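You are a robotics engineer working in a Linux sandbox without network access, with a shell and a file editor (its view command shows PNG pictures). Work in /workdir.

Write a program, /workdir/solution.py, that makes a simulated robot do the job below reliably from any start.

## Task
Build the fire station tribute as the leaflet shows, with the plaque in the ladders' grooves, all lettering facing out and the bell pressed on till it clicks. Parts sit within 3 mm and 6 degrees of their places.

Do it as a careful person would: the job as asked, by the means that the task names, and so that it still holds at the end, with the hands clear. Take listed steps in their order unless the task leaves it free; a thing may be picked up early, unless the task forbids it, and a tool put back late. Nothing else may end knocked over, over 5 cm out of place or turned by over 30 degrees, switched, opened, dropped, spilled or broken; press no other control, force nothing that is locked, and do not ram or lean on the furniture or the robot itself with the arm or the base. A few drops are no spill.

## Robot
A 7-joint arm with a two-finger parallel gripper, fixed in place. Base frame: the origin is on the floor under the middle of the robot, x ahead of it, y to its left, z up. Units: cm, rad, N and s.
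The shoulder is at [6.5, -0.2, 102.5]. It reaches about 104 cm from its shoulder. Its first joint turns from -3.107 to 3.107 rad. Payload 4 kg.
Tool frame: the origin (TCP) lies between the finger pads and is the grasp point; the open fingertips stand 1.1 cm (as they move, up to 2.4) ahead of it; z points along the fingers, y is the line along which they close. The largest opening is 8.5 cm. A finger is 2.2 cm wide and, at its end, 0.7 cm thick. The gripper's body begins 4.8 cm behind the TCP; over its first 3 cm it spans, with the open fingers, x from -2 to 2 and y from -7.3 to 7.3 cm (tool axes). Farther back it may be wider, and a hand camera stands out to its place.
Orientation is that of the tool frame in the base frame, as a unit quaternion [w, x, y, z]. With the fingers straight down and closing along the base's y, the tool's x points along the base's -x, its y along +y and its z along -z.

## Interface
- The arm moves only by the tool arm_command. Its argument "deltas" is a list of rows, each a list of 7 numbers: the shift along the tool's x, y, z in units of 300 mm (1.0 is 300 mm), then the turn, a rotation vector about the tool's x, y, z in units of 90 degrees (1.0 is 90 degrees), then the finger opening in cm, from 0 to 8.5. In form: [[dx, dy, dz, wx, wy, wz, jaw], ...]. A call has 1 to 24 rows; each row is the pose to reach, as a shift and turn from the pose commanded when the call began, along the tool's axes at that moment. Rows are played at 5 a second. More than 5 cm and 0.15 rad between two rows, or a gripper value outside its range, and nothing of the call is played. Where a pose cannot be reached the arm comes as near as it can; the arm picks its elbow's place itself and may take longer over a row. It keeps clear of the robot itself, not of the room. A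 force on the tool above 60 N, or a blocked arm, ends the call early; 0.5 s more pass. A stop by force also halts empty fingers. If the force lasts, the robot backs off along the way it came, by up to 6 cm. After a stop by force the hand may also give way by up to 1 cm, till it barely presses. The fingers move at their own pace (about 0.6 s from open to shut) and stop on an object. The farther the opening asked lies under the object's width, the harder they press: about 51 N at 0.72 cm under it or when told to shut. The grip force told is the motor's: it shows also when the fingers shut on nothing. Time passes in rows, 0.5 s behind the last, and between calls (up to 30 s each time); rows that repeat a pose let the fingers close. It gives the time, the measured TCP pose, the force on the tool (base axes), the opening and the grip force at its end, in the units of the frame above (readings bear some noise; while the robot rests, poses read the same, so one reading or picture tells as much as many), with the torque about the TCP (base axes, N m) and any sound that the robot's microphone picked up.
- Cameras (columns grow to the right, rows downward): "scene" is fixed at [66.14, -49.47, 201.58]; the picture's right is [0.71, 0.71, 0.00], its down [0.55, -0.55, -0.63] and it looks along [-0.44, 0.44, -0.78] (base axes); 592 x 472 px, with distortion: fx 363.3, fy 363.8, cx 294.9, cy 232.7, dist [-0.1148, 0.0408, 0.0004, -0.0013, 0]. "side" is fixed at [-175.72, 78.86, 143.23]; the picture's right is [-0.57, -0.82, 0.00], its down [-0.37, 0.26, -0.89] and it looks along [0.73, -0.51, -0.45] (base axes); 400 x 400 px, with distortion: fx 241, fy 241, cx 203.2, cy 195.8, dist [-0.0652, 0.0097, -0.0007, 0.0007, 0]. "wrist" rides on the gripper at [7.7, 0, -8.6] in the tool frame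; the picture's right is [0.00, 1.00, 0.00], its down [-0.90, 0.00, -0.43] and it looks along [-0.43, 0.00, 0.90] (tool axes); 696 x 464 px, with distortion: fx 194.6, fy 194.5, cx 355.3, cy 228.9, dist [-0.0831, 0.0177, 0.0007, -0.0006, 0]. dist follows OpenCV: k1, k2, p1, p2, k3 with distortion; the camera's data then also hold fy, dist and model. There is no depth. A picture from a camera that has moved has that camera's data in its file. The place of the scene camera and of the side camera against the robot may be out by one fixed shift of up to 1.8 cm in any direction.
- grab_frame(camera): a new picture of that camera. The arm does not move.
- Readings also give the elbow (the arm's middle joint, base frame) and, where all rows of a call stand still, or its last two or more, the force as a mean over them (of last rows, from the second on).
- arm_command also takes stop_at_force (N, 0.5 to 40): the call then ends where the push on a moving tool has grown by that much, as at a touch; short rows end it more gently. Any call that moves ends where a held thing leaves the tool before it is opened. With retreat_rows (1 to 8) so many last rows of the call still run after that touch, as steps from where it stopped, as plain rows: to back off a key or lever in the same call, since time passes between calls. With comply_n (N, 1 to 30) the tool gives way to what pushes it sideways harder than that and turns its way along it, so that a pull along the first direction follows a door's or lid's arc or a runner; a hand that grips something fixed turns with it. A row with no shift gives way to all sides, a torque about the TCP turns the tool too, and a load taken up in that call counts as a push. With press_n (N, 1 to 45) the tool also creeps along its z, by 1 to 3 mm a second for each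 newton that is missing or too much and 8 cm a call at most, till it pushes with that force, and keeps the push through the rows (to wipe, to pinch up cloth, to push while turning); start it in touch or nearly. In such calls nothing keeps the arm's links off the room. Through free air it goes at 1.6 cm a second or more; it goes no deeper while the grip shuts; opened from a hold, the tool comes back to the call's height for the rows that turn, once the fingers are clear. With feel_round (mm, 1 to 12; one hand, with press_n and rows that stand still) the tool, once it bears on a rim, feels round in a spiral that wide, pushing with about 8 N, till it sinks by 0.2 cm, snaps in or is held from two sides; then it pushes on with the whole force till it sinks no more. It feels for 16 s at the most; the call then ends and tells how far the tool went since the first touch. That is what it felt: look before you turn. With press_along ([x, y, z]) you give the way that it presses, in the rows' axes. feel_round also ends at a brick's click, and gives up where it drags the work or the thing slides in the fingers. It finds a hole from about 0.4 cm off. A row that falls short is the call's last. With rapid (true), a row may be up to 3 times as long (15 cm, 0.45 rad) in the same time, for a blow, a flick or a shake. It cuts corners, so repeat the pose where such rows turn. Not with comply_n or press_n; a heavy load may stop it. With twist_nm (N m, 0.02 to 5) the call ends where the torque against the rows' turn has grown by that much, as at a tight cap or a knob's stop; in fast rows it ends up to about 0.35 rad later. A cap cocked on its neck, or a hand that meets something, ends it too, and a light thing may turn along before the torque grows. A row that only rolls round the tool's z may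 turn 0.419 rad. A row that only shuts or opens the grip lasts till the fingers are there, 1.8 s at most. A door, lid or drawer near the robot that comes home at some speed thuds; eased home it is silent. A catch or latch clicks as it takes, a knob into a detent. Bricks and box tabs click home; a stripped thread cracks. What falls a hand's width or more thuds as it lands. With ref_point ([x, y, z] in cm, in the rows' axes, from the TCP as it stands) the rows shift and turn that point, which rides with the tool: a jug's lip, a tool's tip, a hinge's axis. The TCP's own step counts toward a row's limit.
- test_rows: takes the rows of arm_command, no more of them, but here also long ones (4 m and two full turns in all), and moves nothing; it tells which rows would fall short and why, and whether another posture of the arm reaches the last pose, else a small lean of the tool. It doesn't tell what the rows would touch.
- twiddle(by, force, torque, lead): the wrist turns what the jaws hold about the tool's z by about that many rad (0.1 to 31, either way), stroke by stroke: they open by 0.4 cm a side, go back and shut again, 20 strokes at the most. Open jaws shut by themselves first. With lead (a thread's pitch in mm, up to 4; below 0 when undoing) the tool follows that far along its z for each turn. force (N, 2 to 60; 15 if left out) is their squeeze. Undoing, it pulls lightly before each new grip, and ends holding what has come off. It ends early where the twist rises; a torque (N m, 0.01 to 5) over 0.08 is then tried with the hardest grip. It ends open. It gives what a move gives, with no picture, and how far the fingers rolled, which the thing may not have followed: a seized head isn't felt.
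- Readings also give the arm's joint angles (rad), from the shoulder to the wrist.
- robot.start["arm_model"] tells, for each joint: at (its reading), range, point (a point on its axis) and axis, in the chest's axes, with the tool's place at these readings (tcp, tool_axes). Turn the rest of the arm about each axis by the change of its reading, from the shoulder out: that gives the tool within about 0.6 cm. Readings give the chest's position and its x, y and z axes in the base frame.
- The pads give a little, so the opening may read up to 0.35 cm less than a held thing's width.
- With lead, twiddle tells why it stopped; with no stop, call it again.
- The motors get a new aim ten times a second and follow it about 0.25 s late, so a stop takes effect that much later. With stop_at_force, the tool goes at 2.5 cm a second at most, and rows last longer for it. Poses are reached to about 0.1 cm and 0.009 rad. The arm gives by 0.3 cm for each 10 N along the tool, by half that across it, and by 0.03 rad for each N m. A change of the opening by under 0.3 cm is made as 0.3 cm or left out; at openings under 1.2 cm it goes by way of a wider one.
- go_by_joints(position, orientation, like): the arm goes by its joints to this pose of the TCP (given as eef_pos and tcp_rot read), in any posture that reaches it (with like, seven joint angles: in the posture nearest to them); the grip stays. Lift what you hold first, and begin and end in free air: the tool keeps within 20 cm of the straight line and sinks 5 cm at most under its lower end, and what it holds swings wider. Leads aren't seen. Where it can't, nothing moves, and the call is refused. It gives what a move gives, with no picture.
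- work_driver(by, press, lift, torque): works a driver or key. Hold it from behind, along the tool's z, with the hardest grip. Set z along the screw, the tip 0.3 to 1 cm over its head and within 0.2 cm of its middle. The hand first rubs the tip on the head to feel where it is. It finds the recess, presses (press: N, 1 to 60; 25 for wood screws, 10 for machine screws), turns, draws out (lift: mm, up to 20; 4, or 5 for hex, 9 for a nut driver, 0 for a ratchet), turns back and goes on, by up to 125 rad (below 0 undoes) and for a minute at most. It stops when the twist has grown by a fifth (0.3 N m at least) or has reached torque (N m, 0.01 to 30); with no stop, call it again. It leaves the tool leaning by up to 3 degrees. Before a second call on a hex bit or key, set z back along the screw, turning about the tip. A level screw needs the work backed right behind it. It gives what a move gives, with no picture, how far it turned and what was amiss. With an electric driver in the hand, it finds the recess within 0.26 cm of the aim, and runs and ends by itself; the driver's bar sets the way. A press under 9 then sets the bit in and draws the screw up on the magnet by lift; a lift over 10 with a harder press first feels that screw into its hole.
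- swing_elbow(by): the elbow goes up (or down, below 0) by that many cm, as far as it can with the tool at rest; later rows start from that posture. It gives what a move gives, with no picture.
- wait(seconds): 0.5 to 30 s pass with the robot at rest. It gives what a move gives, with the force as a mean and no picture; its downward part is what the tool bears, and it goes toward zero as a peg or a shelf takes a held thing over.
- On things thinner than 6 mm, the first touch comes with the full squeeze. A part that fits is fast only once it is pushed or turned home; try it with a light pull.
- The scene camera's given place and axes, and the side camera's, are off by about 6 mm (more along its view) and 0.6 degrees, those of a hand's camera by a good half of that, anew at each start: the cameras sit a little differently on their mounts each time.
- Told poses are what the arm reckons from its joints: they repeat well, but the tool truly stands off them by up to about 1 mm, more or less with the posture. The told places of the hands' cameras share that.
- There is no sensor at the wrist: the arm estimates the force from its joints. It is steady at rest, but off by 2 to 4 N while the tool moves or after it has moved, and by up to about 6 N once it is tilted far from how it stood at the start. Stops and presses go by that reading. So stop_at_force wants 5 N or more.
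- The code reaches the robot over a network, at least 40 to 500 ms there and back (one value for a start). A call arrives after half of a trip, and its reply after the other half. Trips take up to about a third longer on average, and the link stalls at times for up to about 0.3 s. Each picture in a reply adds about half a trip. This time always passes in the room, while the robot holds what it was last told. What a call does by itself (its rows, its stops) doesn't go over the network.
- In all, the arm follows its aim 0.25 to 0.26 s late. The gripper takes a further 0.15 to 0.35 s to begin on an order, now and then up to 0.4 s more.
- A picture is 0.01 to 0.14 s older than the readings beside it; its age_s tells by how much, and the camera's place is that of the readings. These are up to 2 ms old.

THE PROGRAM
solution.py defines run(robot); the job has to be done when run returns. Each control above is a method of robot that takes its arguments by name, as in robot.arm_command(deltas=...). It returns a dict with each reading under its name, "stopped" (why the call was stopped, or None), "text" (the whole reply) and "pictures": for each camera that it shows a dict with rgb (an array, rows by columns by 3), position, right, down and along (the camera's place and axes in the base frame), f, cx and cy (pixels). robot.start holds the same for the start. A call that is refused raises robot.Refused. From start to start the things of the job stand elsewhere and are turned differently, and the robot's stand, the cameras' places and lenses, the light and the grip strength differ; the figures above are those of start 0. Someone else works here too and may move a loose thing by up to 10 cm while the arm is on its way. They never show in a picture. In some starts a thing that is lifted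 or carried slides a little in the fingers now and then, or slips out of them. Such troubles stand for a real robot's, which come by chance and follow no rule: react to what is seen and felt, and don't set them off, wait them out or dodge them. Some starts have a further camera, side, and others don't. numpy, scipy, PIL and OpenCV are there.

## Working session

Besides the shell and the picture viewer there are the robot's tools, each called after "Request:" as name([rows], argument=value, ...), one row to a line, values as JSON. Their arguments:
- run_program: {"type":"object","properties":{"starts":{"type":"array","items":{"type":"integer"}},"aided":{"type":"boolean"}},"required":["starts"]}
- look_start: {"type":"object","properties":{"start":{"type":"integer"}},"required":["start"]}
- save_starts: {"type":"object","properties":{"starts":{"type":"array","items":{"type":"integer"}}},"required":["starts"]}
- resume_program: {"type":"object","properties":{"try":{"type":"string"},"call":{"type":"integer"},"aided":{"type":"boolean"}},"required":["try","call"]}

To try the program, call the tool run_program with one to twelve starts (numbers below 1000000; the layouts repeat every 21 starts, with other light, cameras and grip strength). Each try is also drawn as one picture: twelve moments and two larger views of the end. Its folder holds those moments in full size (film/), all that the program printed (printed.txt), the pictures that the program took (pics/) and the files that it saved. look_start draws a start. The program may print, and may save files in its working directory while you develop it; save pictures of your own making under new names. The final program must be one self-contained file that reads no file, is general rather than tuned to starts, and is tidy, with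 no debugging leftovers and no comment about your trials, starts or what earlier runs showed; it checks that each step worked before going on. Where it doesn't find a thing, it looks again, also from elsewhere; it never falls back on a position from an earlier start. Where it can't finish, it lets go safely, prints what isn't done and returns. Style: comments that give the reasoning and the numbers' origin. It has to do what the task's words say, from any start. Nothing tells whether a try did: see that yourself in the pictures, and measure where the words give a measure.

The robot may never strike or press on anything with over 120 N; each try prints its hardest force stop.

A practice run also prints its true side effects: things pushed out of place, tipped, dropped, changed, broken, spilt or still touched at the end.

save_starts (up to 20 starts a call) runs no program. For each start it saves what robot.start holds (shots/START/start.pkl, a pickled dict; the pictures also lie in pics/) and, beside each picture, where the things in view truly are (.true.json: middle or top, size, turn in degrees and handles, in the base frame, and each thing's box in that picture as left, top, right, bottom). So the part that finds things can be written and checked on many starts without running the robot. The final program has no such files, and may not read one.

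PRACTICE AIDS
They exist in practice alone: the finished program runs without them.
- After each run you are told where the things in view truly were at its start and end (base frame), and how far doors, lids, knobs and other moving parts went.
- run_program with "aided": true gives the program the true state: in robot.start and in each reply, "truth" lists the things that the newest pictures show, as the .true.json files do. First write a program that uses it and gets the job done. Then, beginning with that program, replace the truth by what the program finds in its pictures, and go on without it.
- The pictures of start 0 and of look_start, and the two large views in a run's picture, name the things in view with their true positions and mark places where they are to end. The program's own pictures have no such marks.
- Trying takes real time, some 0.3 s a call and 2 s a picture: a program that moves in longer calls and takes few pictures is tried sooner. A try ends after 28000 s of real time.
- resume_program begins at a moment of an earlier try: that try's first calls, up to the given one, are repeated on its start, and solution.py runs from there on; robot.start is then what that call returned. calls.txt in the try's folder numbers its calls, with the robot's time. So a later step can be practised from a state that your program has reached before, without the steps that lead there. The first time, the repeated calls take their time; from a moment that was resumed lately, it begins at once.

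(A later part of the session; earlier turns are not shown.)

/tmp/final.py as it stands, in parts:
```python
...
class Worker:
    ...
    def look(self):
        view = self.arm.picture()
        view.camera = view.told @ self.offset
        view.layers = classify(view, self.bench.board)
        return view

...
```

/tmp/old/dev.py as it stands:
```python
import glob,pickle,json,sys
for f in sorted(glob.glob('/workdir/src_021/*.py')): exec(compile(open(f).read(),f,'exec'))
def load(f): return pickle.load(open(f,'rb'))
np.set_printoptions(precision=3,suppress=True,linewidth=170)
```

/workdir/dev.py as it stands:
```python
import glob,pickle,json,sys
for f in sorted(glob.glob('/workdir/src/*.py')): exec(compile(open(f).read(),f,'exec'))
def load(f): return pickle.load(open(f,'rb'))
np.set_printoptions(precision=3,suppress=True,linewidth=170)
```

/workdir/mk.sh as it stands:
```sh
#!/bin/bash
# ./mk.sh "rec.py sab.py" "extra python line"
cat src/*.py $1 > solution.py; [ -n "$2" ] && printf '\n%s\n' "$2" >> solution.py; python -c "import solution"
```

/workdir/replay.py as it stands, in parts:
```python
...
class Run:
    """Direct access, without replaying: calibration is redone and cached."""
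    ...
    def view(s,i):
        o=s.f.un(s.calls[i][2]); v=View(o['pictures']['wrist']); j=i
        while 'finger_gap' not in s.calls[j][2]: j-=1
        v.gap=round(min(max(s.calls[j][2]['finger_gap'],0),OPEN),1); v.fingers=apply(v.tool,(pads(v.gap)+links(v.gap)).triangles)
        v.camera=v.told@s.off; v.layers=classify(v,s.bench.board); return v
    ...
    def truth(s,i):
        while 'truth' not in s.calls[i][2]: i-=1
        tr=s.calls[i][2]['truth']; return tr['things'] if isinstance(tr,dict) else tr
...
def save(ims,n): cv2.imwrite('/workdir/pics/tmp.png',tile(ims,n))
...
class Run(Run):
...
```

```bash
cd /workdir && cat sab.py && cat goon.py && cat rec.py && cat brief.py && cat lg.sh && sed -n 1386,1404p /tmp/final.py
```

```text
# ---- development only: makes trouble on purpose ----
def sabotage(mode, only=None, seed=0):
    done, box_ = set(), {}

    def dice(self):
        if 'rng' not in box_:
            box_['rng'] = rng = np.random.default_rng([seed, int(abs(self.offset[:3, 3]).sum() * 1e6)])
            box_['only'] = list(rng.permutation([p.name for p in kit()])[:only]) if isinstance(only, int) else only
        return box_['rng'], box_['only']
    take, travel = Worker.take, Worker.travel

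    def bad_take(self, hold, depth):
        part = hold.part; rng, only = dice(self)
        if mode == 'slide' and part.name not in done and (only is None or part.name in only):
            # grips the part off its intended hold, and believes the intended one
            done.add(part.name)
            e = rng.uniform([-.3, .1, -6], [.3, .25 if part.size[2] < 3 or part.shape is HYDRANT else .7, 6])
            real = part.pose
            part.pose = real @ hold.frame @ shift(e[0], 0, 1.5 - e[1]) @ rot_y(e[2]) @ shift(z=-1.5) @ inv(hold.frame)
            trace('sabotage', part, e=e)
        return take(self, hold, depth)

    def bad_travel(self, goal, jaw=None, feeling=True):
        part = self.held; rng, only = dice(self)
        if mode == 'drop' and part and part.name not in done and (only is None or part.name in only):
            done.add(part.name)
            g = round(self.arm.gap, 1); c = route(self.bench, self.arm.aim, goal, g, g, (part, self.grasp))
            share = min(1, rng.uniform(.1, 1.2))
            self.arm.move(c[0], fold(unfold(c[0]) * (1 - share) + unfold(c[-2]) * share))
            trace('sabotage', part, share=share, z=self.arm.pose[2, 3])
            self.arm.grip(self.arm.gap + 1.5)
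        return travel(self, goal, jaw, feeling)

    def bad_play(self, poses, loaded=False, **k):
        opened = self.span is not None and self.jaw > 0
        r = play(self, poses, loaded, **k)
        if opened:
            self.span = None; self.grip(0); raise Dropped
        return r
    play = Arm.play
    Worker.take, Worker.travel, Arm.play = bad_take, bad_travel, bad_play


def knock(names, after):
    """Pretends that a placed part is out of place once a later one is in."""
    in_place, state = Bench.in_place, {}

    def bad(self, part):
        by = {p.name: p for p in self.parts}
        name = names[int(abs(STATE['w'].offset[:3, 3]).sum() * 1e6) % len(names)]
        if by[after].confirmed and 'picks' not in state:
            state['picks'] = by[name].picks; by[name].confirmed = False
            trace('sabotage', by[name])
        if part.name == name and state.get('picks') == part.picks:
            return False
        return in_place(self, part)
    Bench.in_place = bad


_locate, _advance, _done, SKIP = Worker.locate, Worker.advance, Worker.done, set()


def guarded(f):
    def g(self, part, *a):
        if part.name in SKIP: return
        try:
            f(self, part, *a)
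        except Stuck as e:
            trace('STUCK', part, why=str(e)); SKIP.add(part.name)
            self.withdraw(); self.held = None
            if part.pose is None: part.pose = shift(z=-30) @ self.bench.home(part)
    return g


Worker.locate, Worker.advance = guarded(_locate), guarded(_advance)
Worker.done = lambda self, part: part.name in SKIP or _done(self, part)


# ---- development only: records the calls, and logs against the truth ----
import pickle, time, traceback
np.set_printoptions(precision=2, suppress=True, linewidth=200)
LOG, CALLS, STATE, TRUTH, MARKS = [], [], {}, {}, []
KEYS = dict(zip([p.name for p in kit()], ['black name', 'gold name', 'white name', 'two', 'four', 'hydrant', 'ladder', 'ladder', 'finished', 'beam', 'bell']))


def true_of(part, near):
    c = [t for t in TRUTH.get('now', []) if KEYS[part.name] in t['name']]
    return min(c, key=lambda t: norm(np.array(t['centre']) - near)) if c else None


def trace(tag, part, view=None, worker=None, **k):
    if worker is not None:
        STATE['w'] = worker
    w = STATE.get('w')
    text = f"{len(CALLS):4d} {part.name[:12] if part else '':13s}{tag:8s}"
    pose = k.pop('pose', None)
    if 'held' in k:
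        pose = view.tool @ k.pop('held')
    if w is not None:
        b = w.bench
        MARKS.append(dict(n=len(CALLS), tag=tag, part=part and part.name, pose=pose, base=b.base, board=b.board, leaflet=b.leaflet, offset=w.offset,
                          grasp=w.grasp, aim=w.arm.aim, parts=[(p.pose, p.stand_pose, p.face, p.fallen) for p in b.parts]))
    if pose is not None:
        c = apply(pose, part.middle); t = true_of(part, c)
        if t: text += f" err{c - t['centre']} yaw{wrap(heading(pose[:3, 0]) - t['yaw']):.0f} tilt{t['tilt']}"
    text += ' ' + ' '.join(f'{a}={round(float(b), 2) if isinstance(b, (float, np.floating)) else b}' for a, b in k.items())
    LOG.append(text)
    if STATE.get('echo'): print(text, flush=True)


class Recorder:
    def __init__(self, robot):
        self.robot, self.Refused, self.start = robot, robot.Refused, robot.start
        CALLS.append(('start', {}, self.pack(robot.start)))

    def pack(self, o, pictures=True):
        o = dict(o)
        if 'truth' in o:
            tr = o['truth']; tr = tr['things'] if isinstance(tr, dict) else tr
            if tr: TRUTH['now'] = tr
        if not STATE.get('keep'):
            o['pictures'] = {c: dict(p, rgb=cv2.imencode('.png', p['rgb'])[1]) for c, p in (o.get('pictures') or {}).items() if pictures}
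        return o

    def __getattr__(self, name):
        def call(**k):
            o = getattr(self.robot, name)(**k)
            CALLS.append((name, k, self.pack(o, name == 'grab_frame') if not STATE.get('keep') else (self.pack(o), None)[1]))
            if o.get('heard') or o.get('stopped') and k.get('stop_at_force') != 6:
                trace('event', None, heard=o.get('heard'), stopped=(o.get('stopped') or '')[:70], guard=k.get('stop_at_force'))
            return o
        return call


real_run = run


def run(robot):
    t = time.process_time()
    try:
        real_run(Recorder(robot))
    except Exception as e:
        LOG.append(traceback.format_exc()); print(repr(e))
    open('log.txt', 'w').write('\n'.join(LOG) + '\n')
    pickle.dump(CALLS, open('calls.pkl', 'wb'))
    pickle.dump(MARKS, open('marks.pkl', 'wb'))
    print('cpu', round(time.process_time() - t), {tag: sum(m['tag'] == tag for m in MARKS) for tag in ('STUCK', 'lost', 'dropped', 'gauge', 'feel', 'missed', 'noroute', 'doubt', 'moved', 'square', 'clear', 'plan') if any(m['tag'] == tag for m in MARKS)})
# one line for each aided run: true errors at the end, against the base
from replay import *
def verdict(d):
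    calls=load(d+'/calls.pkl'); T={}
    for c in calls[::-1]:
        o=c[2]
        if o and 'truth' in o:
            tr=o['truth']; tr=tr['things'] if isinstance(tr,dict) else tr
            for t in tr or []:
                same=[u for u in tr if u['name']==t['name']]
                if len(same)>len(T.get(t['name'],[])): T[t['name']]=same
    b=[t for n,t in T.items() if 'large red' in n][0][0]
    bad=[]
    B=shift(*b['centre'][:2],74.9)@rot_z(b['yaw'])
    for p in kit():
        c=[t for n,L in T.items() for t in L if KEYS[p.name] in n]
        want=apply(B@p.home,p.middle); t=min(c,key=lambda t:norm(t['centre']-want))
        e=norm(t['centre']-want); step={'hydrant':120,'beam':180,'bell':1}.get(p.name,360)
        y=wrap((t['yaw']-heading((B@p.home)[:3,0]))*360/step)*step/360
        if e>(.45 if p.name=='hydrant' else .25) or abs(y)>4.5 or t['tilt']>4.5: bad.append(f"{p.name} e={e:.2f} yaw={y:.0f} tilt={t['tilt']}")
    return f"base yaw {b['yaw']} "+('; '.join(bad) or 'OK')
for d in sorted(sum([glob.glob(f'runs/{a}*') for a in sys.argv[1:]],[])): print(d[5:],verdict(d))
#!/bin/bash
# lg.sh run [from-regex] [exclude] : compact log, without the routine lines
grep -v '^ *File\|^    [a-z~^ -]' runs/$1*/log.txt | sed -n "/${2:-start}/,\$p" | grep -v -e letters -e anchor -e ' press ' -e ' eased ' -e 'done=True' -e 'match .*merit=0\.[0-6]' -e 'examine.*met=0\.[5-9]' ${3:+-e "$3"} | sed 's/  */ /g; s/\[ /[/g; s/ name p\w*//; s/np.int64//g; s/-0\.\([] ]\)/0\1/g; s/0\.\([] ]\)/0\1/g; s/\([^0-9]\)0\./\1./g' | cut -c1-${W:-140}
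            for seat, _ in self.seats(part):
                taken = any(norm(pose[:3, 3] - seat[:3, 3]) < 1
                            for shape, pose in self.things() if shape is part.shape)
                ground = not taken and self.ground(views, self.surroundings(part, seat, 3))
                if ground:
                    pose, met = self.refined(part, ground.views[:4], seat)
                    yield part, ground, (ground.score(part, pose), met, pose)

    def identify(self, views, patches, any_side):
        """Gives missing parts their best matches, the surest first; tells whether it found any."""
        missing, matches = self.missing(), []
        for part, ground, (score, met, pose) in self.candidates(views, patches, any_side):
            if met > 0.3:
                # Right matches come to over 0.75; the open ladder fills no hull, so gets a bonus.
                shade = self.shade(part, ground.views, pose)
                merit = met + 0.4 * score + 0.2 * shade + 0.12 * (part.shape is LADDER)
                merit -= 0.06 * sum(norm(apply(pose, part.middle) - old) < 3 for old in part.absent)
                if merit > 0.66:
                    matches.append((merit, part, pose))
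```

```bash
cd /workdir && ./mk.sh "rec.py sab.py" "sabotage('drop', only=2, seed=31)" && tail -2 solution.py
```

```text
sabotage('drop', only=2, seed=31)
```

Request:
run_program(starts=[200,201,202,203,204,205], aided=true)

```text
start 200: the program ran to its end; ended at 1606 s after 658 calls; force stops 0; side effects: none; picture: runs/031_start200/film.png
truly, at the start (base frame, cm): black name plate middle [30.3, 59.3, 76.4], turned -45.0 degrees; gold name plate middle [20.4, 49.4, 76.4], turned -45.0 degrees; white name plate middle [25.3, 54.3, 76.4], turned -45.0 degrees; gold number two block middle [26.6, 44.4, 75.6], turned 33.0 degrees; gold number four block middle [30.3, 31.0, 75.6], turned -46.0 degrees; grooved model ladder middle [61.4, 33.8, 79.7], turned -45.0 degrees; grooved model ladder middle [66.7, 28.5, 79.7], turned -45.0 degrees; finished plaque middle [57.8, 24.6, 78.6], turned -45.0 degrees; red top beam middle [63.7, 23.3, 75.9], turned -47.0 degrees; yellow model hydrant middle [22.3, 60.6, 77.6], turned -64.0 degrees; gold model bell middle [45.0, 14.7, 76.3], turned -98.0 degrees; blue project board middle [42.6, 39.8, 75.1], turned -45.0 degrees; large red hexagon base middle [45.5, 42.6, 76.4], turned -45.0 degrees
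truly, at the end (base frame, cm): black name plate middle [38.2, 44.6, 76.9], turned -105.0 degrees; gold name plate middle [40.1, 37.3, 76.9], turned -45.0 degrees; white name plate middle [47.5, 35.4, 76.9], turned 15.0 degrees; gold number two block middle [41.3, 40.9, 78.2], turned -45.0 degrees; gold number four block middle [43.7, 38.6, 78.2], turned -45.0 degrees; grooved model ladder middle [43.8, 46.6, 81.3], turned -45.0 degrees; grooved model ladder middle [49.4, 41.0, 81.3], turned 135.0 degrees; finished plaque middle [46.6, 43.7, 81.6], turned -45.0 degrees; red top beam middle [46.6, 43.8, 86.5], turned 135.0 degrees; yellow model hydrant middle [40.5, 44.9, 80.0], turned -45.0 degrees; gold model bell middle [46.6, 43.8, 88.3], turned -53.0 degrees; large red hexagon base middle [45.5, 42.6, 76.4], turned -45.0 degrees; blue project board middle [42.6, 39.8, 75.1], turned -45.0 degrees; leaflet middle [64.8, 60.3, 87.3], turned -49.0 degrees
The tribute is built.
cpu 187 {'dropped': 3, 'doubt': 1, 'square': 1, 'plan': 20}

start 201: the program ran to its end; ended at 951 s after 389 calls; force stops 0; side effects: none; picture: runs/031_start201/film.png
truly, at the start (base frame, cm): black name plate middle [33.8, 62.8, 76.4], turned -45.0 degrees; gold name plate middle [23.9, 52.9, 76.4], turned -45.0 degrees; white name plate middle [28.8, 57.8, 76.4], turned -45.0 degrees; gold number two block middle [23.1, 46.3, 75.6], turned -144.0 degrees; gold number four block middle [69.9, 20.6, 75.6], turned -171.0 degrees; grooved model ladder middle [64.9, 37.3, 79.7], turned -45.0 degrees; grooved model ladder middle [70.2, 32.0, 79.7], turned -45.0 degrees; finished plaque middle [61.4, 28.1, 78.6], turned -45.0 degrees; red top beam middle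 [54.0, 14.3, 75.9], turned 143.0 degrees; yellow model hydrant middle [36.7, 52.6, 77.6], turned -134.0 degrees; gold model bell middle [38.7, 33.9, 76.3], turned -129.0 degrees; blue project board middle [46.2, 43.3, 75.1], turned -45.0 degrees; large red hexagon base middle [49.0, 46.2, 76.4], turned -45.0 degrees
truly, at the end (base frame, cm): black name plate middle [41.7, 48.1, 76.9], turned -105.0 degrees; gold name plate middle [43.7, 40.8, 76.9], turned -45.0 degrees; white name plate middle [50.9, 38.8, 76.9], turned 16.0 degrees; gold number two block middle [44.9, 44.3, 78.2], turned -45.0 degrees; gold number four block middle [47.2, 42.1, 78.2], turned -45.0 degrees; grooved model ladder middle [47.2, 50.2, 81.4], turned -45.0 degrees; grooved model ladder middle [50.9, 46.5, 80.7], turned 135.0 degrees; finished plaque middle [61.4, 28.1, 78.6], turned -45.0 degrees; red top beam middle [54.0, 14.3, 75.9], turned 143.0 degrees; yellow model hydrant middle [44.1, 48.7, 80.0], turned -164.0 degrees; gold model bell middle [38.8, 33.9, 76.3], turned -129.0 degrees; blue project board middle [46.2, 43.3, 75.1], turned -45.0 degrees; large red hexagon base middle [49.0, 46.2, 76.4], turned -45.0 degrees
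Stopped: can't find the right ladder. Not done, or not checked: black name plate, gold name plate, white name plate, digit 2, digit 4, hydrant, left ladder, right ladder, plaque, beam, bell.
cpu 504 {'STUCK': 1, 'lost': 5, 'dropped': 2, 'plan': 8}

start 202: the program ran to its end; ended at 1384 s after 619 calls; force stops 0; side effects: none; picture: runs/031_start202/film.png
truly, at the start (base frame, cm): black name plate middle [30.3, 52.2, 76.4], turned -45.0 degrees; gold name plate middle [20.4, 42.3, 76.4], turned -45.0 degrees; white name plate middle [25.3, 47.2, 76.4], turned -45.0 degrees; gold number two block middle [37.5, 62.1, 75.4], turned -32.0 degrees; gold number four block middle [54.9, 10.1, 75.6], turned -133.0 degrees; grooved model ladder middle [61.4, 26.7, 79.7], turned -45.0 degrees; grooved model ladder middle [66.7, 21.4, 79.7], turned -45.0 degrees; finished plaque middle [57.8, 17.5, 78.6], turned -45.0 degrees; red top beam middle [48.1, 15.3, 75.9], turned 48.0 degrees; yellow model hydrant middle [34.5, 55.2, 77.6], turned -40.0 degrees; gold model bell middle [68.7, 13.5, 76.3], turned 151.0 degrees; large red hexagon base middle [45.5, 35.6, 76.4], turned -45.0 degrees; blue project board middle [42.6, 32.7, 75.1], turned -45.0 degrees; leaflet middle [66.7, 51.5, 87.3], turned -41.0 degrees
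truly, at the end (base frame, cm): black name plate middle [38.2, 37.5, 76.9], turned -105.0 degrees; gold name plate middle [40.1, 30.2, 76.9], turned -45.0 degrees; white name plate middle [47.4, 28.3, 76.9], turned 16.0 degrees; gold number two block middle [41.3, 33.7, 78.2], turned -45.0 degrees; gold number four block middle [43.7, 31.5, 78.2], turned -45.0 degrees; grooved model ladder middle [43.8, 39.5, 81.3], turned -45.0 degrees; grooved model ladder middle [49.4, 33.9, 81.3], turned 135.0 degrees; finished plaque middle [46.6, 36.6, 81.6], turned -45.0 degrees; red top beam middle [46.6, 36.7, 86.5], turned -45.0 degrees; yellow model hydrant middle [40.4, 37.8, 80.0], turned -45.0 degrees; gold model bell middle [46.6, 36.7, 88.3], turned -142.0 degrees; large red hexagon base middle [45.5, 35.6, 76.4], turned -45.0 degrees; blue project board middle [42.6, 32.7, 75.1], turned -45.0 degrees; leaflet middle [66.7, 51.5, 87.3], turned -41.0 degrees
The tribute is built.
cpu 189 {'dropped': 3, 'missed': 1, 'doubt': 1, 'square': 1, 'plan': 17}

start 203: the program ran to its end; ended at 1646 s after 758 calls; force stops 0; side effects: none; picture: runs/031_start203/film.png
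truly, at the start (base frame, cm): black name plate middle [26.7, 62.8, 76.4], turned -45.0 degrees; gold name plate middle [16.8, 52.9, 76.4], turned -45.0 degrees; white name plate middle [21.8, 57.8, 76.4], turned -45.0 degrees; gold number two block middle [29.8, 65.1, 75.6], turned -44.0 degrees; gold number four block middle [29.9, 34.2, 75.6], turned -63.0 degrees; grooved model ladder middle [57.8, 37.3, 79.7], turned -45.0 degrees; grooved model ladder middle [63.1, 32.0, 79.7], turned -45.0 degrees; finished plaque middle [54.3, 28.1, 78.6], turned -45.0 degrees; red top beam middle [43.1, 21.9, 75.9], turned 44.0 degrees; yellow model hydrant middle [15.5, 64.7, 77.6], turned 173.0 degrees; gold model bell middle [59.6, 23.1, 76.3], turned -1.0 degrees
truly, at the end (base frame, cm): black name plate middle [34.5, 48.2, 76.9], turned -105.0 degrees; gold name plate middle [36.6, 40.8, 76.9], turned -45.0 degrees; white name plate middle [43.9, 38.9, 76.9], turned 15.0 degrees; gold number two block middle [37.8, 44.3, 78.2], turned -45.0 degrees; gold number four block middle [40.2, 42.1, 78.2], turned -45.0 degrees; grooved model ladder middle [40.3, 50.1, 81.3], turned -45.0 degrees; grooved model ladder middle [45.8, 44.6, 81.3], turned 135.0 degrees; finished plaque middle [43.0, 47.3, 81.6], turned -45.0 degrees; red top beam middle [43.1, 47.4, 86.5], turned 135.0 degrees; yellow model hydrant middle [36.9, 48.8, 80.0], turned -165.0 degrees; gold model bell middle [43.1, 47.4, 88.3], turned -15.0 degrees; large red hexagon base middle [41.9, 46.2, 76.4], turned -45.0 degrees; blue project board middle [39.1, 43.3, 75.1], turned -45.0 degrees; leaflet middle [57.5, 64.7, 87.3], turned -47.0 degrees
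truly, parts that move: brown kit box left front ear turns from 90 (shut) to 0 (open) degrees: -0 at the start, -0 to -0 on the way, -0 at the end
The tribute is built.
cpu 203 {'lost': 4, 'dropped': 2, 'noroute': 1, 'doubt': 3, 'moved': 3, 'square': 1, 'clear': 1, 'plan': 19}

start 204: the program ran to its end; ended at 1285 s after 575 calls; force stops 0; side effects: none; picture: runs/031_start204/film.png
truly, at the start (base frame, cm): black name plate middle [30.3, 66.3, 76.4], turned -45.0 degrees; gold name plate middle [20.4, 56.4, 76.4], turned -45.0 degrees; white name plate middle [25.3, 61.4, 76.4], turned -45.0 degrees; gold number two block middle [27.7, 54.0, 75.6], turned 32.0 degrees; gold number four block middle [74.0, 38.5, 75.6], turned 92.0 degrees; grooved model ladder middle [61.4, 40.9, 79.7], turned -45.0 degrees; grooved model ladder middle [66.7, 35.6, 79.7], turned -45.0 degrees; finished plaque middle [57.8, 31.7, 78.6], turned -45.0 degrees; red top beam middle [39.7, 33.5, 75.9], turned 108.0 degrees; yellow model hydrant middle [30.1, 73.4, 77.6], turned 78.0 degrees; gold model bell middle [57.6, 19.9, 76.3], turned -78.0 degrees
truly, at the end (base frame, cm): black name plate middle [38.1, 51.7, 76.9], turned -105.0 degrees; gold name plate middle [40.1, 44.4, 76.9], turned -45.0 degrees; white name plate middle [47.4, 42.4, 76.9], turned 16.0 degrees; gold number two block middle [41.3, 47.9, 78.2], turned -45.0 degrees; gold number four block middle [43.6, 45.6, 78.2], turned -45.0 degrees; grooved model ladder middle [43.8, 53.6, 81.3], turned -45.0 degrees; grooved model ladder middle [49.3, 48.1, 81.3], turned 135.0 degrees; finished plaque middle [46.6, 50.9, 81.6], turned -45.0 degrees; red top beam middle [46.5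, 50.9, 86.5], turned 135.0 degrees; yellow model hydrant middle [40.6, 52.1, 80.0], turned 75.0 degrees; gold model bell middle [46.5, 50.9, 88.3], turned -51.0 degrees; large red hexagon base middle [45.5, 49.7, 76.4], turned -45.0 degrees; blue project board middle [42.6, 46.9, 75.1], turned -45.0 degrees; leaflet middle [61.7, 71.0, 87.3], turned -48.0 degrees
The tribute is built.
cpu 174 {'dropped': 2, 'doubt': 1, 'square': 3, 'plan': 17}

start 205: the program ran to its end; ended at 1102 s after 530 calls; force stops 0; side effects: none; picture: runs/031_start205/film.png
truly, at the start (base frame, cm): black name plate middle [33.8, 62.8, 76.4], turned -45.0 degrees; gold name plate middle [23.9, 52.9, 76.4], turned -45.0 degrees; white name plate middle [28.8, 57.8, 76.4], turned -45.0 degrees; gold number two block middle [40.6, 65.9, 75.6], turned 145.0 degrees; gold number four block middle [56.8, 14.7, 75.6], turned 164.0 degrees; grooved model ladder middle [64.9, 37.3, 79.7], turned -45.0 degrees; grooved model ladder middle [70.2, 32.0, 79.7], turned -45.0 degrees; finished plaque middle [61.4, 28.2, 78.6], turned -45.0 degrees; red top beam middle [38.3, 38.0, 75.9], turned -50.0 degrees; yellow model hydrant middle [21.5, 45.8, 77.6], turned 84.0 degrees; gold model bell middle [47.0, 20.7, 76.3], turned -171.0 degrees; blue project board middle [46.2, 43.4, 75.1], turned -45.0 degrees; large red hexagon base middle [49.0, 46.2, 76.4], turned -45.0 degrees
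truly, at the end (base frame, cm): black name plate middle [41.6, 48.2, 76.9], turned -105.0 degrees; gold name plate middle [43.7, 40.8, 76.9], turned -45.0 degrees; white name plate middle [50.9, 38.9, 76.9], turned 15.0 degrees; gold number two block middle [44.9, 44.3, 78.2], turned -45.0 degrees; gold number four block middle [47.2, 42.0, 78.2], turned -45.0 degrees; grooved model ladder middle [47.4, 50.1, 81.3], turned -45.0 degrees; grooved model ladder middle [52.9, 44.6, 81.3], turned 135.0 degrees; finished plaque middle [50.1, 47.3, 81.6], turned -45.0 degrees; red top beam middle [50.1, 47.3, 86.5], turned -45.0 degrees; yellow model hydrant middle [44.2, 48.6, 80.0], turned 75.0 degrees; gold model bell middle [50.1, 47.3, 88.3], turned -110.0 degrees; large red hexagon base middle [49.0, 46.2, 76.4], turned -45.0 degrees; blue project board middle [46.2, 43.4, 75.1], turned -45.0 degrees; leaflet middle [69.4, 63.7, 87.3], turned -50.0 degrees
truly, parts that move: brown kit box inner wall turns from 90 (shut) to 0 (open) degrees: -0 at the start, -0 to -0 on the way, -0 at the end
The tribute is built.
cpu 119 {'lost': 1, 'dropped': 3, 'square': 1, 'plan': 13}
```

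View /workdir/runs/031_start201/film.png

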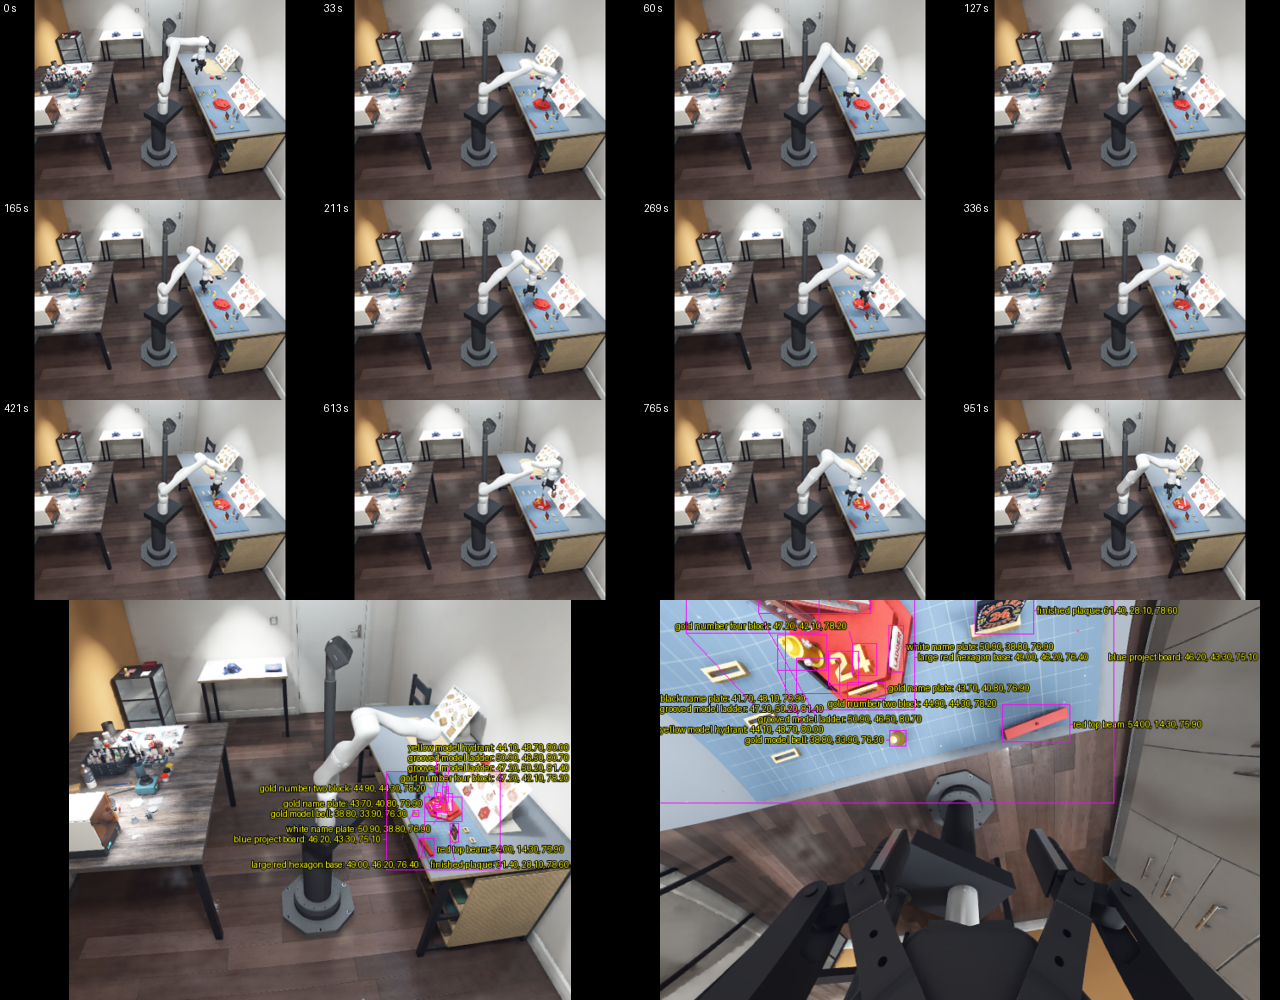

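```bash
cd /workdir && W=170 ./lg.sh 031_start201 'right ladder.*plan' | head -80; cat replay.py; ls runs/031_start201 runs/031_start201/pics | head -30
```

```text
 249 right ladder plan w=1 tip=[.17 0 7.61] lean=[8, 8] to=final up=[0 0 1.]
 253 right ladder before err[-.02 .1 -.05] yaw0 tilt0 met=.47 w=1 kind=grip lean=8.12
 256 right ladder grip gap=.99 width=1
 259 right ladder sabotage share=.95 z=91.12
 261 right ladder dropped z=16.26
 282 right ladder match err[-.46 .63 1.92] yaw18 tilt50 score=.49 met=.39 shade=.79 merit=.86 up=[-.5 -.22 -.84]
 286 right ladder examine met=.3 shade=.55
 286 right ladder lost lost=['right ladder']
 305 right ladder match err[-2.22 .97 -1.45] yaw91 tilt50 score=.47 met=.34 shade=.46 merit=.74 up=[-.98 -.19 -.03]
 309 right ladder examine met=.23 shade=.56
 309 right ladder lost lost=['right ladder']
 328 right ladder lost lost=['right ladder']
 347 right ladder lost lost=['right ladder']
 366 right ladder match err[-1.24 1.03 2.11] yaw15 tilt50 score=.56 met=.33 shade=.74 merit=.76 up=[-.3 -.21 -.93]
 370 right ladder examine met=.22 shade=.43
 370 right ladder lost lost=['right ladder']
 389 STUCK why=Traceback (most recent call last):
<run_path>.Stuck: can't find the right ladder

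"""Offline helpers: views and truth-based bench from a recorded run."""
from truth import *
from ba import overlay, look, rect
exec(open('/workdir/rec.py').read().replace('real_run = run','real_run = globals().get("run")'))
import dev; dev.trace=trace
class End(BaseException): pass
class Fake:
    class Refused(Exception): pass
    def __init__(s,run,stop=None,strict=True):
        s.calls=load(glob.glob(f'runs/{run}*/calls.pkl')[0]); s.i=0; s.stop=stop or len(s.calls); s.start=s.un(s.calls[0][2]); s.strict=strict
    def un(s,o):
        o=dict(o); o['pictures']={c:dict(p,rgb=cv2.imdecode(p['rgb'],1)) for c,p in (o.get('pictures') or {}).items()}; return o
    def __getattr__(s,name):
        def call(**k):
            s.i+=1
            if s.i>=s.stop: raise End('stop')
            n,a,o=s.calls[s.i]
            if n!=name: raise End(f'diverged at {s.i}: {n} vs {name}')
            return s.un(o)
        return call
def replay(run,stop=None,echo=False):
    STATE.update(keep=True,echo=echo); f=Fake(run,stop)
    try: real_run(Recorder(f))
    except End as e: print(e)
    return STATE['w']
class Run:
    """Direct access, without replaying: calibration is redone and cached."""
    def __init__(s,run):
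        s.f=Fake(run); s.dir=glob.glob(f'runs/{run}*')[0]; s.calls=s.f.calls
        s.pics=[i for i,c in enumerate(s.calls) if c[0]=='grab_frame']
        try: s.off,s.base=load(s.dir+'/cal.pkl')
        except Exception:
            w=replay(run,int(open(s.dir+'/log.txt').readline().split()[0])+1); s.off,s.base=w.offset,w.bench.base; pickle.dump((s.off,s.base),open(s.dir+'/cal.pkl','wb'))
        s.bench=Bench(s.base)
    def view(s,i):
        o=s.f.un(s.calls[i][2]); v=View(o['pictures']['wrist']); j=i
        while 'finger_gap' not in s.calls[j][2]: j-=1
        v.gap=round(min(max(s.calls[j][2]['finger_gap'],0),OPEN),1); v.fingers=apply(v.tool,(pads(v.gap)+links(v.gap)).triangles)
        v.camera=v.told@s.off; v.layers=classify(v,s.bench.board); return v
    def before(s,i,n=1): return [s.view(j) for j in [p for p in s.pics if p<i][-n:]]
    def truth(s,i):
        while 'truth' not in s.calls[i][2]: i-=1
        tr=s.calls[i][2]['truth']; return tr['things'] if isinstance(tr,dict) else tr
def crop(v,shape,pose,blockers=NOTHING,half=None,size=330,dots=True,gain=1):
    P=apply(pose,shape.corners); c=P.mean(0); half=half or norm(P-c).max()*1.25
    im=look(v,c,half,size,gain)
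    if dots:
        z=unit(c-v.eye); x=unit(np.cross(z,UP)); y=np.cross(z,x)
        p,_=edge_points(v,shape,pose,blockers,1.5); d=apply(pose,p)-v.eye; k=norm(c-v.eye)/(d@z)
        for a,b in zip(d@x*k,d@y*k): cv2.circle(im,(int(size/2+a*size/2/half),int(size/2+b*size/2/half)),1,(0,255,0),-1)
    return im
def save(ims,n): cv2.imwrite('/workdir/pics/tmp.png',tile(ims,n))
def restore(run,n=None,tag=None):
    M=load(glob.glob(f'runs/{run}*/marks.pkl')[0]); m=[m for m in M if (n is None or m['n']<=n) and (tag is None or m['tag']==tag)][-1]
    b=Bench(m['base']); b.board=m['board']; b.leaflet=m['leaflet']
    for p,s in zip(b.parts,m['parts']): p.pose,p.stand_pose,p.face,p.fallen=s
    return b,m
class Run(Run):
    def __init__(s,run,n=None,tag=None):
        s.f=Fake(run); s.calls=s.f.calls; s.pics=[i for i,c in enumerate(s.calls) if c[0]=='grab_frame']
        s.bench,s.m=restore(run,n,tag); s.off=s.m['offset']; s.part=next((p for p in s.bench.parts if p.name==s.m['part']),None)
runs/031_start201:
calls.pkl
calls.txt
film
film.png
log.txt
marks.pkl
pics
printed.txt
solution.py

runs/031_start201/pics:
000_scene.json
000_scene.png
000_side.json
000_side.png
000_wrist.json
000_wrist.png
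005_wrist.json
005_wrist.png
007_wrist.json
007_wrist.png
010_wrist.json
010_wrist.png
012_wrist.json
012_wrist.png
015_wrist.json
015_wrist.png
017_wrist.json
017_wrist.png
```

```bash
cd /workdir && cat > t20.py <<'E'
from replay import *
r=Run('031_start201',282)
ids=[p for p in r.pics if 262<p<=286]
print(ids)
t=[t for t in r.truth(286) if 'ladder' in t['name']]
for u in t: print(u)
c=np.array([50.9,46.5,80.7])
ims=[look(r.view(i),c,8,330,1) for i in ids]
save(ims,4)
E
python t20.py
```

```text
[265, 267, 269, 271, 273, 275, 277, 279, 281, 283, 285]
{'name': 'grooved model ladder', 'centre': [47.2, 50.2, 81.4], 'size': [2.2, 1.0, 9.6], 'yaw': -45.0, 'tilt': 4, 'foot_top_z': [76.5, 86.2]}
{'name': 'grooved model ladder', 'centre': [50.9, 46.5, 80.7], 'size': [2.2, 1.0, 9.6], 'yaw': 135.0, 'tilt': 50, 'foot_top_z': [76.8, 84.7]}
```

View /workdir/pics/tmp.png

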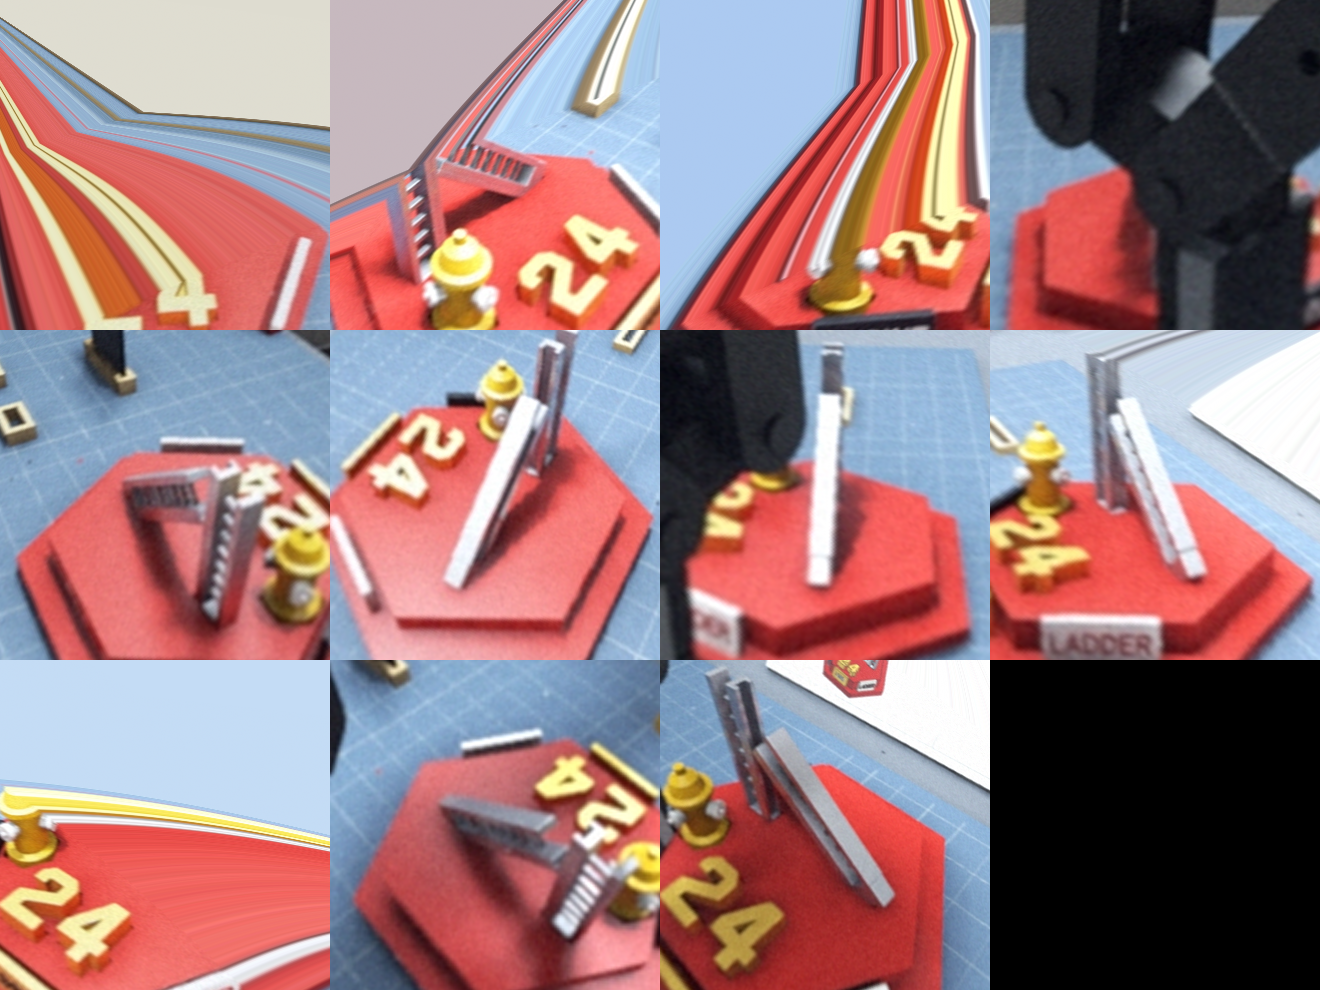

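```bash
cd /workdir && cat truth.py | head -40; cat dev.py | head -20; cat ed.py; cat off.py; grep -n "trace(" src/h_bench.py; for f in t17.py t18.py t19.py; do echo "--- $f"; cat $f; done
```

```text
from dev import *
def truth_of(s):
    T={}
    for c in ['scene','wrist','side']:
        try:
            for t in json.load(open(f'shots/{s}/pics/000_{c}.true.json'))['things']: T[(t['name'],tuple(t['centre']))]=t
        except Exception as e: pass
    b=[t for t in T.values() if 'finished' in t['name']][0]
    B=shift(*b['centre'][:2],74.9)@rot_z(-45)@shift(-21.5,4)
    return B,list(T.values())
def unpack(d,off):
    v=View.__new__(View); v.__dict__.update(d); v.rgb=v.rgb.astype(np.float32); v.camera=v.told@off; return v
def survey(run):
    d=load(glob.glob(f'runs/{run}/survey.pkl')[0]); o=d['off']
    d['cal']=[unpack(v,o) for v in d['cal']]; d['sur']=[unpack(v,o) for v in d['sur']]
    d['close']={k:[unpack(v,o) for v in L] for k,L in d.get('close',{}).items()}
    return d
def tile(ims,n):
    ims=[i if i.ndim==3 else np.dstack([i]*3) for i in ims]
    h=max(i.shape[0] for i in ims);w=max(i.shape[1] for i in ims)
    ims=[np.pad(i,((0,h-i.shape[0]),(0,w-i.shape[1]),(0,0))) for i in ims]
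    while len(ims)%n: ims.append(ims[0]*0)
    return np.vstack([np.hstack(ims[i:i+n]) for i in range(0,len(ims),n)])
def bgr(v): return np.ascontiguousarray(v.rgb[:,:,::-1].astype(np.uint8))
RUNS=sorted(f.split('/')[1] for f in glob.glob('runs/01[01]*/survey.pkl'))
SHAPES={'name plate':PLATE,'plaque':PLAQUE,'beam':BEAM,'bell':BELL,'hydrant':BARREL,'grooved':LADDER,'two':prism(TWO,0,1.4),'four':prism(FOUR,0,1.4),'large red':BASE}
def true_things(d):
    out=[]
    for t in d['truth']:
        for k,sh in SHAPES.items():
            if k in t['name']:
                p=shift(*t['centre'][:2],74.9)@rot_z(t['yaw'])
                if k=='hydrant': p=p@shift(0,.16)
                if not any(n==t['name'] and norm(q[:3,3]-p[:3,3])<1 for n,_,q,_ in out): out.append((t['name'],sh,p,t['tilt']))
    return out
def render(v,sh,pose):
    m=np.zeros(v.rgb.shape[:2],np.uint8)
    T=apply(pose,sh.triangles) if isinstance(sh,Shape) else sh
    for t in v.project(T): 
        if np.abs(t).max()<3000: cv2.fillConvexPoly(m,np.round(t*16).astype(np.int32),1,shift=4)
import glob,pickle,json,sys
for f in sorted(glob.glob('/workdir/src/*.py')): exec(compile(open(f).read(),f,'exec'))
def load(f): return pickle.load(open(f,'rb'))
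np.set_printoptions(precision=3,suppress=True,linewidth=170)
def sub(f,a,b):
    f='/workdir/src/'+f; s=open(f).read(); assert s.count(a)==1,(f,a,s.count(a)); open(f,'w').write(s.replace(a,b))
def between(f,a,b,new):
    f='/workdir/src/'+f; s=open(f).read(); i=s.index(a); j=s.index(b,i+1) if b else len(s); open(f,'w').write(s[:i]+new+s[j:])
"""Offline access to a run of the final program, from its pictures alone."""
from replay import *
import json
class Pics:
    def __init__(s,run):
        s.dir=glob.glob(f'runs/{run}')[0]
        s.fs=[f for f in sorted(glob.glob(s.dir+'/pics/*_wrist.png'),key=lambda f:int(f.split('/')[-1].split('_')[0])) if not f.endswith('/000_wrist.png')]
        s.ids=[int(f.split('/')[-1].split('_')[0]) for f in s.fs]
    def raw(s,i,gap=8.5):
        f=s.fs[i]; j=json.load(open(f[:-4]+'.json')); j['rgb']=cv2.imread(f)[...,::-1]; v=View(j)
        v.gap=gap; v.fingers=apply(v.tool,(pads(gap)+links(gap)).triangles); return v
    def view(s,i,gap=8.5):
        v=s.raw(i,gap); v.camera=v.told@s.off; v.layers=classify(v,s.bench.board); return v
def setup(run,base_xy,yaw,first=1,placed=6):
    p=Pics(run)
    views=[p.raw(first+k,g) for k,g in enumerate((8.5,8.5,3.0,3.0,0.0,8.5))]
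    p.off,base,met=calibrate(views,shift(*base_xy,74.9)@rot_z(yaw)); print('cal',met,base[:3,3])
    p.bench=b=Bench(base)
    vs=[p.view(i) for i in range(first+6,first+15)]
    b.measure_leaflet(vs)
    while b.identify(vs,b.unexplained(vs),False): pass
    for q in b.parts[:placed]: q.pose=b.home(q); q.confirmed=True
    pickle.dump((p.off,b.base,b.leaflet,[(q.pose,q.stand_pose) for q in b.parts]),open(p.dir+'/state.pkl','wb'))
def again(run):
    p=Pics(run); p.off,base,leaf,ps=load(p.dir+'/state.pkl'); p.bench=b=Bench(base); b.leaflet=leaf
    for q,(a,c) in zip(b.parts,ps): q.pose,q.stand_pose=a,c
    return p,b
163:        trace("anchor", None, met=np.array([f[2] for f in fits]), d=np.array([pose_step(inv(self.base) @ f[1])[[0, 1, 2, 5]] for f in fits]).ravel())
228:        trace("examine", part, met=met, shade=shade)
291:                trace("match", part, pose=pose, score=score, met=met, shade=shade, merit=merit, up=pose[2, :3])
313:                        trace("moved", part, shade=shade, seen=seen)
324:        trace("letters", part, front=front * 100, back=back * 100)
333:                trace("upright", part, upright=likeness[0].max(), inverted=likeness[1].max())
--- t17.py
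# tones of flat black parts against those of the bare board (with shadows)
from replay import *
def tones(view,board):
    height,width=view.rgb.shape[:2]
    seen=view.layers[0]>.5
    rays = view.rays(np.mgrid[:height, :width][::-1].reshape(2, -1).T) @ board[:3, :3]
    eye = apply(inv(board), view.eye)
    ground = (eye + rays * eye[2] / np.maximum(-rays[:, 2:], 1e-3)).reshape(height, width, 3)
    on_board = (np.abs(ground[..., :2]) < BOARD.corners.max(0)[:2] - 0.3).all(2)
    red, green, blue = np.log(cv2.GaussianBlur(view.rgb, (0, 0), 0.6) + 8).transpose(2, 0, 1)
    T = np.array([red - blue, green - (red + blue) / 2, (red + green + blue) / 3])
    samples = T[:, on_board & seen]
    bare = samples[:, samples[0] < np.percentile(samples[0], 20) + 0.15]
    return T-np.median(bare,1)[:,None,None], on_board&seen, np.median(bare,1)
for run,n,key in (('023_start27',146,'black name'),):
    r=Run(run,n); b=r.bench
    t=[t for i in r.pics if n-25<i<n for t in r.truth(i) if key in t['name']][-1]
    views=r.before(n,9); c=np.array(t['centre'])+[0,0,.25]
    for v in best_views(views,c,4):
        T,ok,bare=tones(v,b.board); px=v.project(c+np.c_[polygon(.7,12),np.zeros(12)]).round().astype(int)
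        m=np.zeros(ok.shape,np.uint8)
        for s,p in b.things(): m|=render(v,s,p)
        for px2 in [v.project(c)]: cv2.circle(m,tuple(px2.round().astype(int)),60,1,-1)
        free=ok&(cv2.dilate(m,np.ones((15,15)))==0); dark=free&(T[2]<-.3)
        print(run,'part',np.median(T[:,px[:,1],px[:,0]],1),'cov',np.median(v.layers[1][px[:,1],px[:,0]]).round(2),'board',bare,'shadow',dark.sum(),np.percentile(T[0][dark],[50,90]) if dark.sum() else '',np.percentile(T[2][dark],[10]) if dark.sum() else '')
--- t18.py
# final true errors of the parts in aided runs
from replay import *
for d in sorted(sum([glob.glob(f'runs/{a}*/calls.pkl') for a in sys.argv[1:]],[])):
    run=d.split('/')[1]
    calls=load(d); T={}
    for c in calls:
        o=c[2]
        if o and 'truth' in o:
            tr=o['truth']; tr=tr['things'] if isinstance(tr,dict) else tr
            for t in tr or []: T[t['name']]=t
    b=[t for n,t in T.items() if 'large red' in n]
    h=[t for n,t in T.items() if 'hydrant' in n]
    if b and h: print(run, 'base yaw',b[0]['yaw'],'hyd',h[0]['yaw'],'rel',round(wrap(3*(h[0]['yaw']+45))/3,1), h[0]['name'], h[0]['size'])
--- t19.py
# insertions that needed more than one lowering
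import glob,re,sys,collections
C=collections.Counter()
for d in sorted(sum([glob.glob(f'runs/{a}*/log.txt') for a in sys.argv[1:]],[])):
    cur=[];hov=''
    for l in open(d).read().split('\n')+['0 x            plan']:
        if ' hover ' in l and not cur: hov=' '.join(l[26:].split())[:90]
        if ' lower ' in l or ' feel ' in l or 'gauge' in l: cur.append(l); name=l[5:17]
        if (' plan' in l or ' seen ' in l) and cur:
            C[name.strip(),min(len(cur),4)]+=1
            if len(cur)>1:
                print(d[5:16],name,hov)
                print('     ',' | '.join((('F' if 'feel' in c else '')+' '.join(re.search(r'off=\[(.*?)\]',c)[1].split()[:3])) if 'off=' in c else 'G' for c in cur)[:230].replace('0.','.'))
            cur=[]
print(sorted(C.items()))
```

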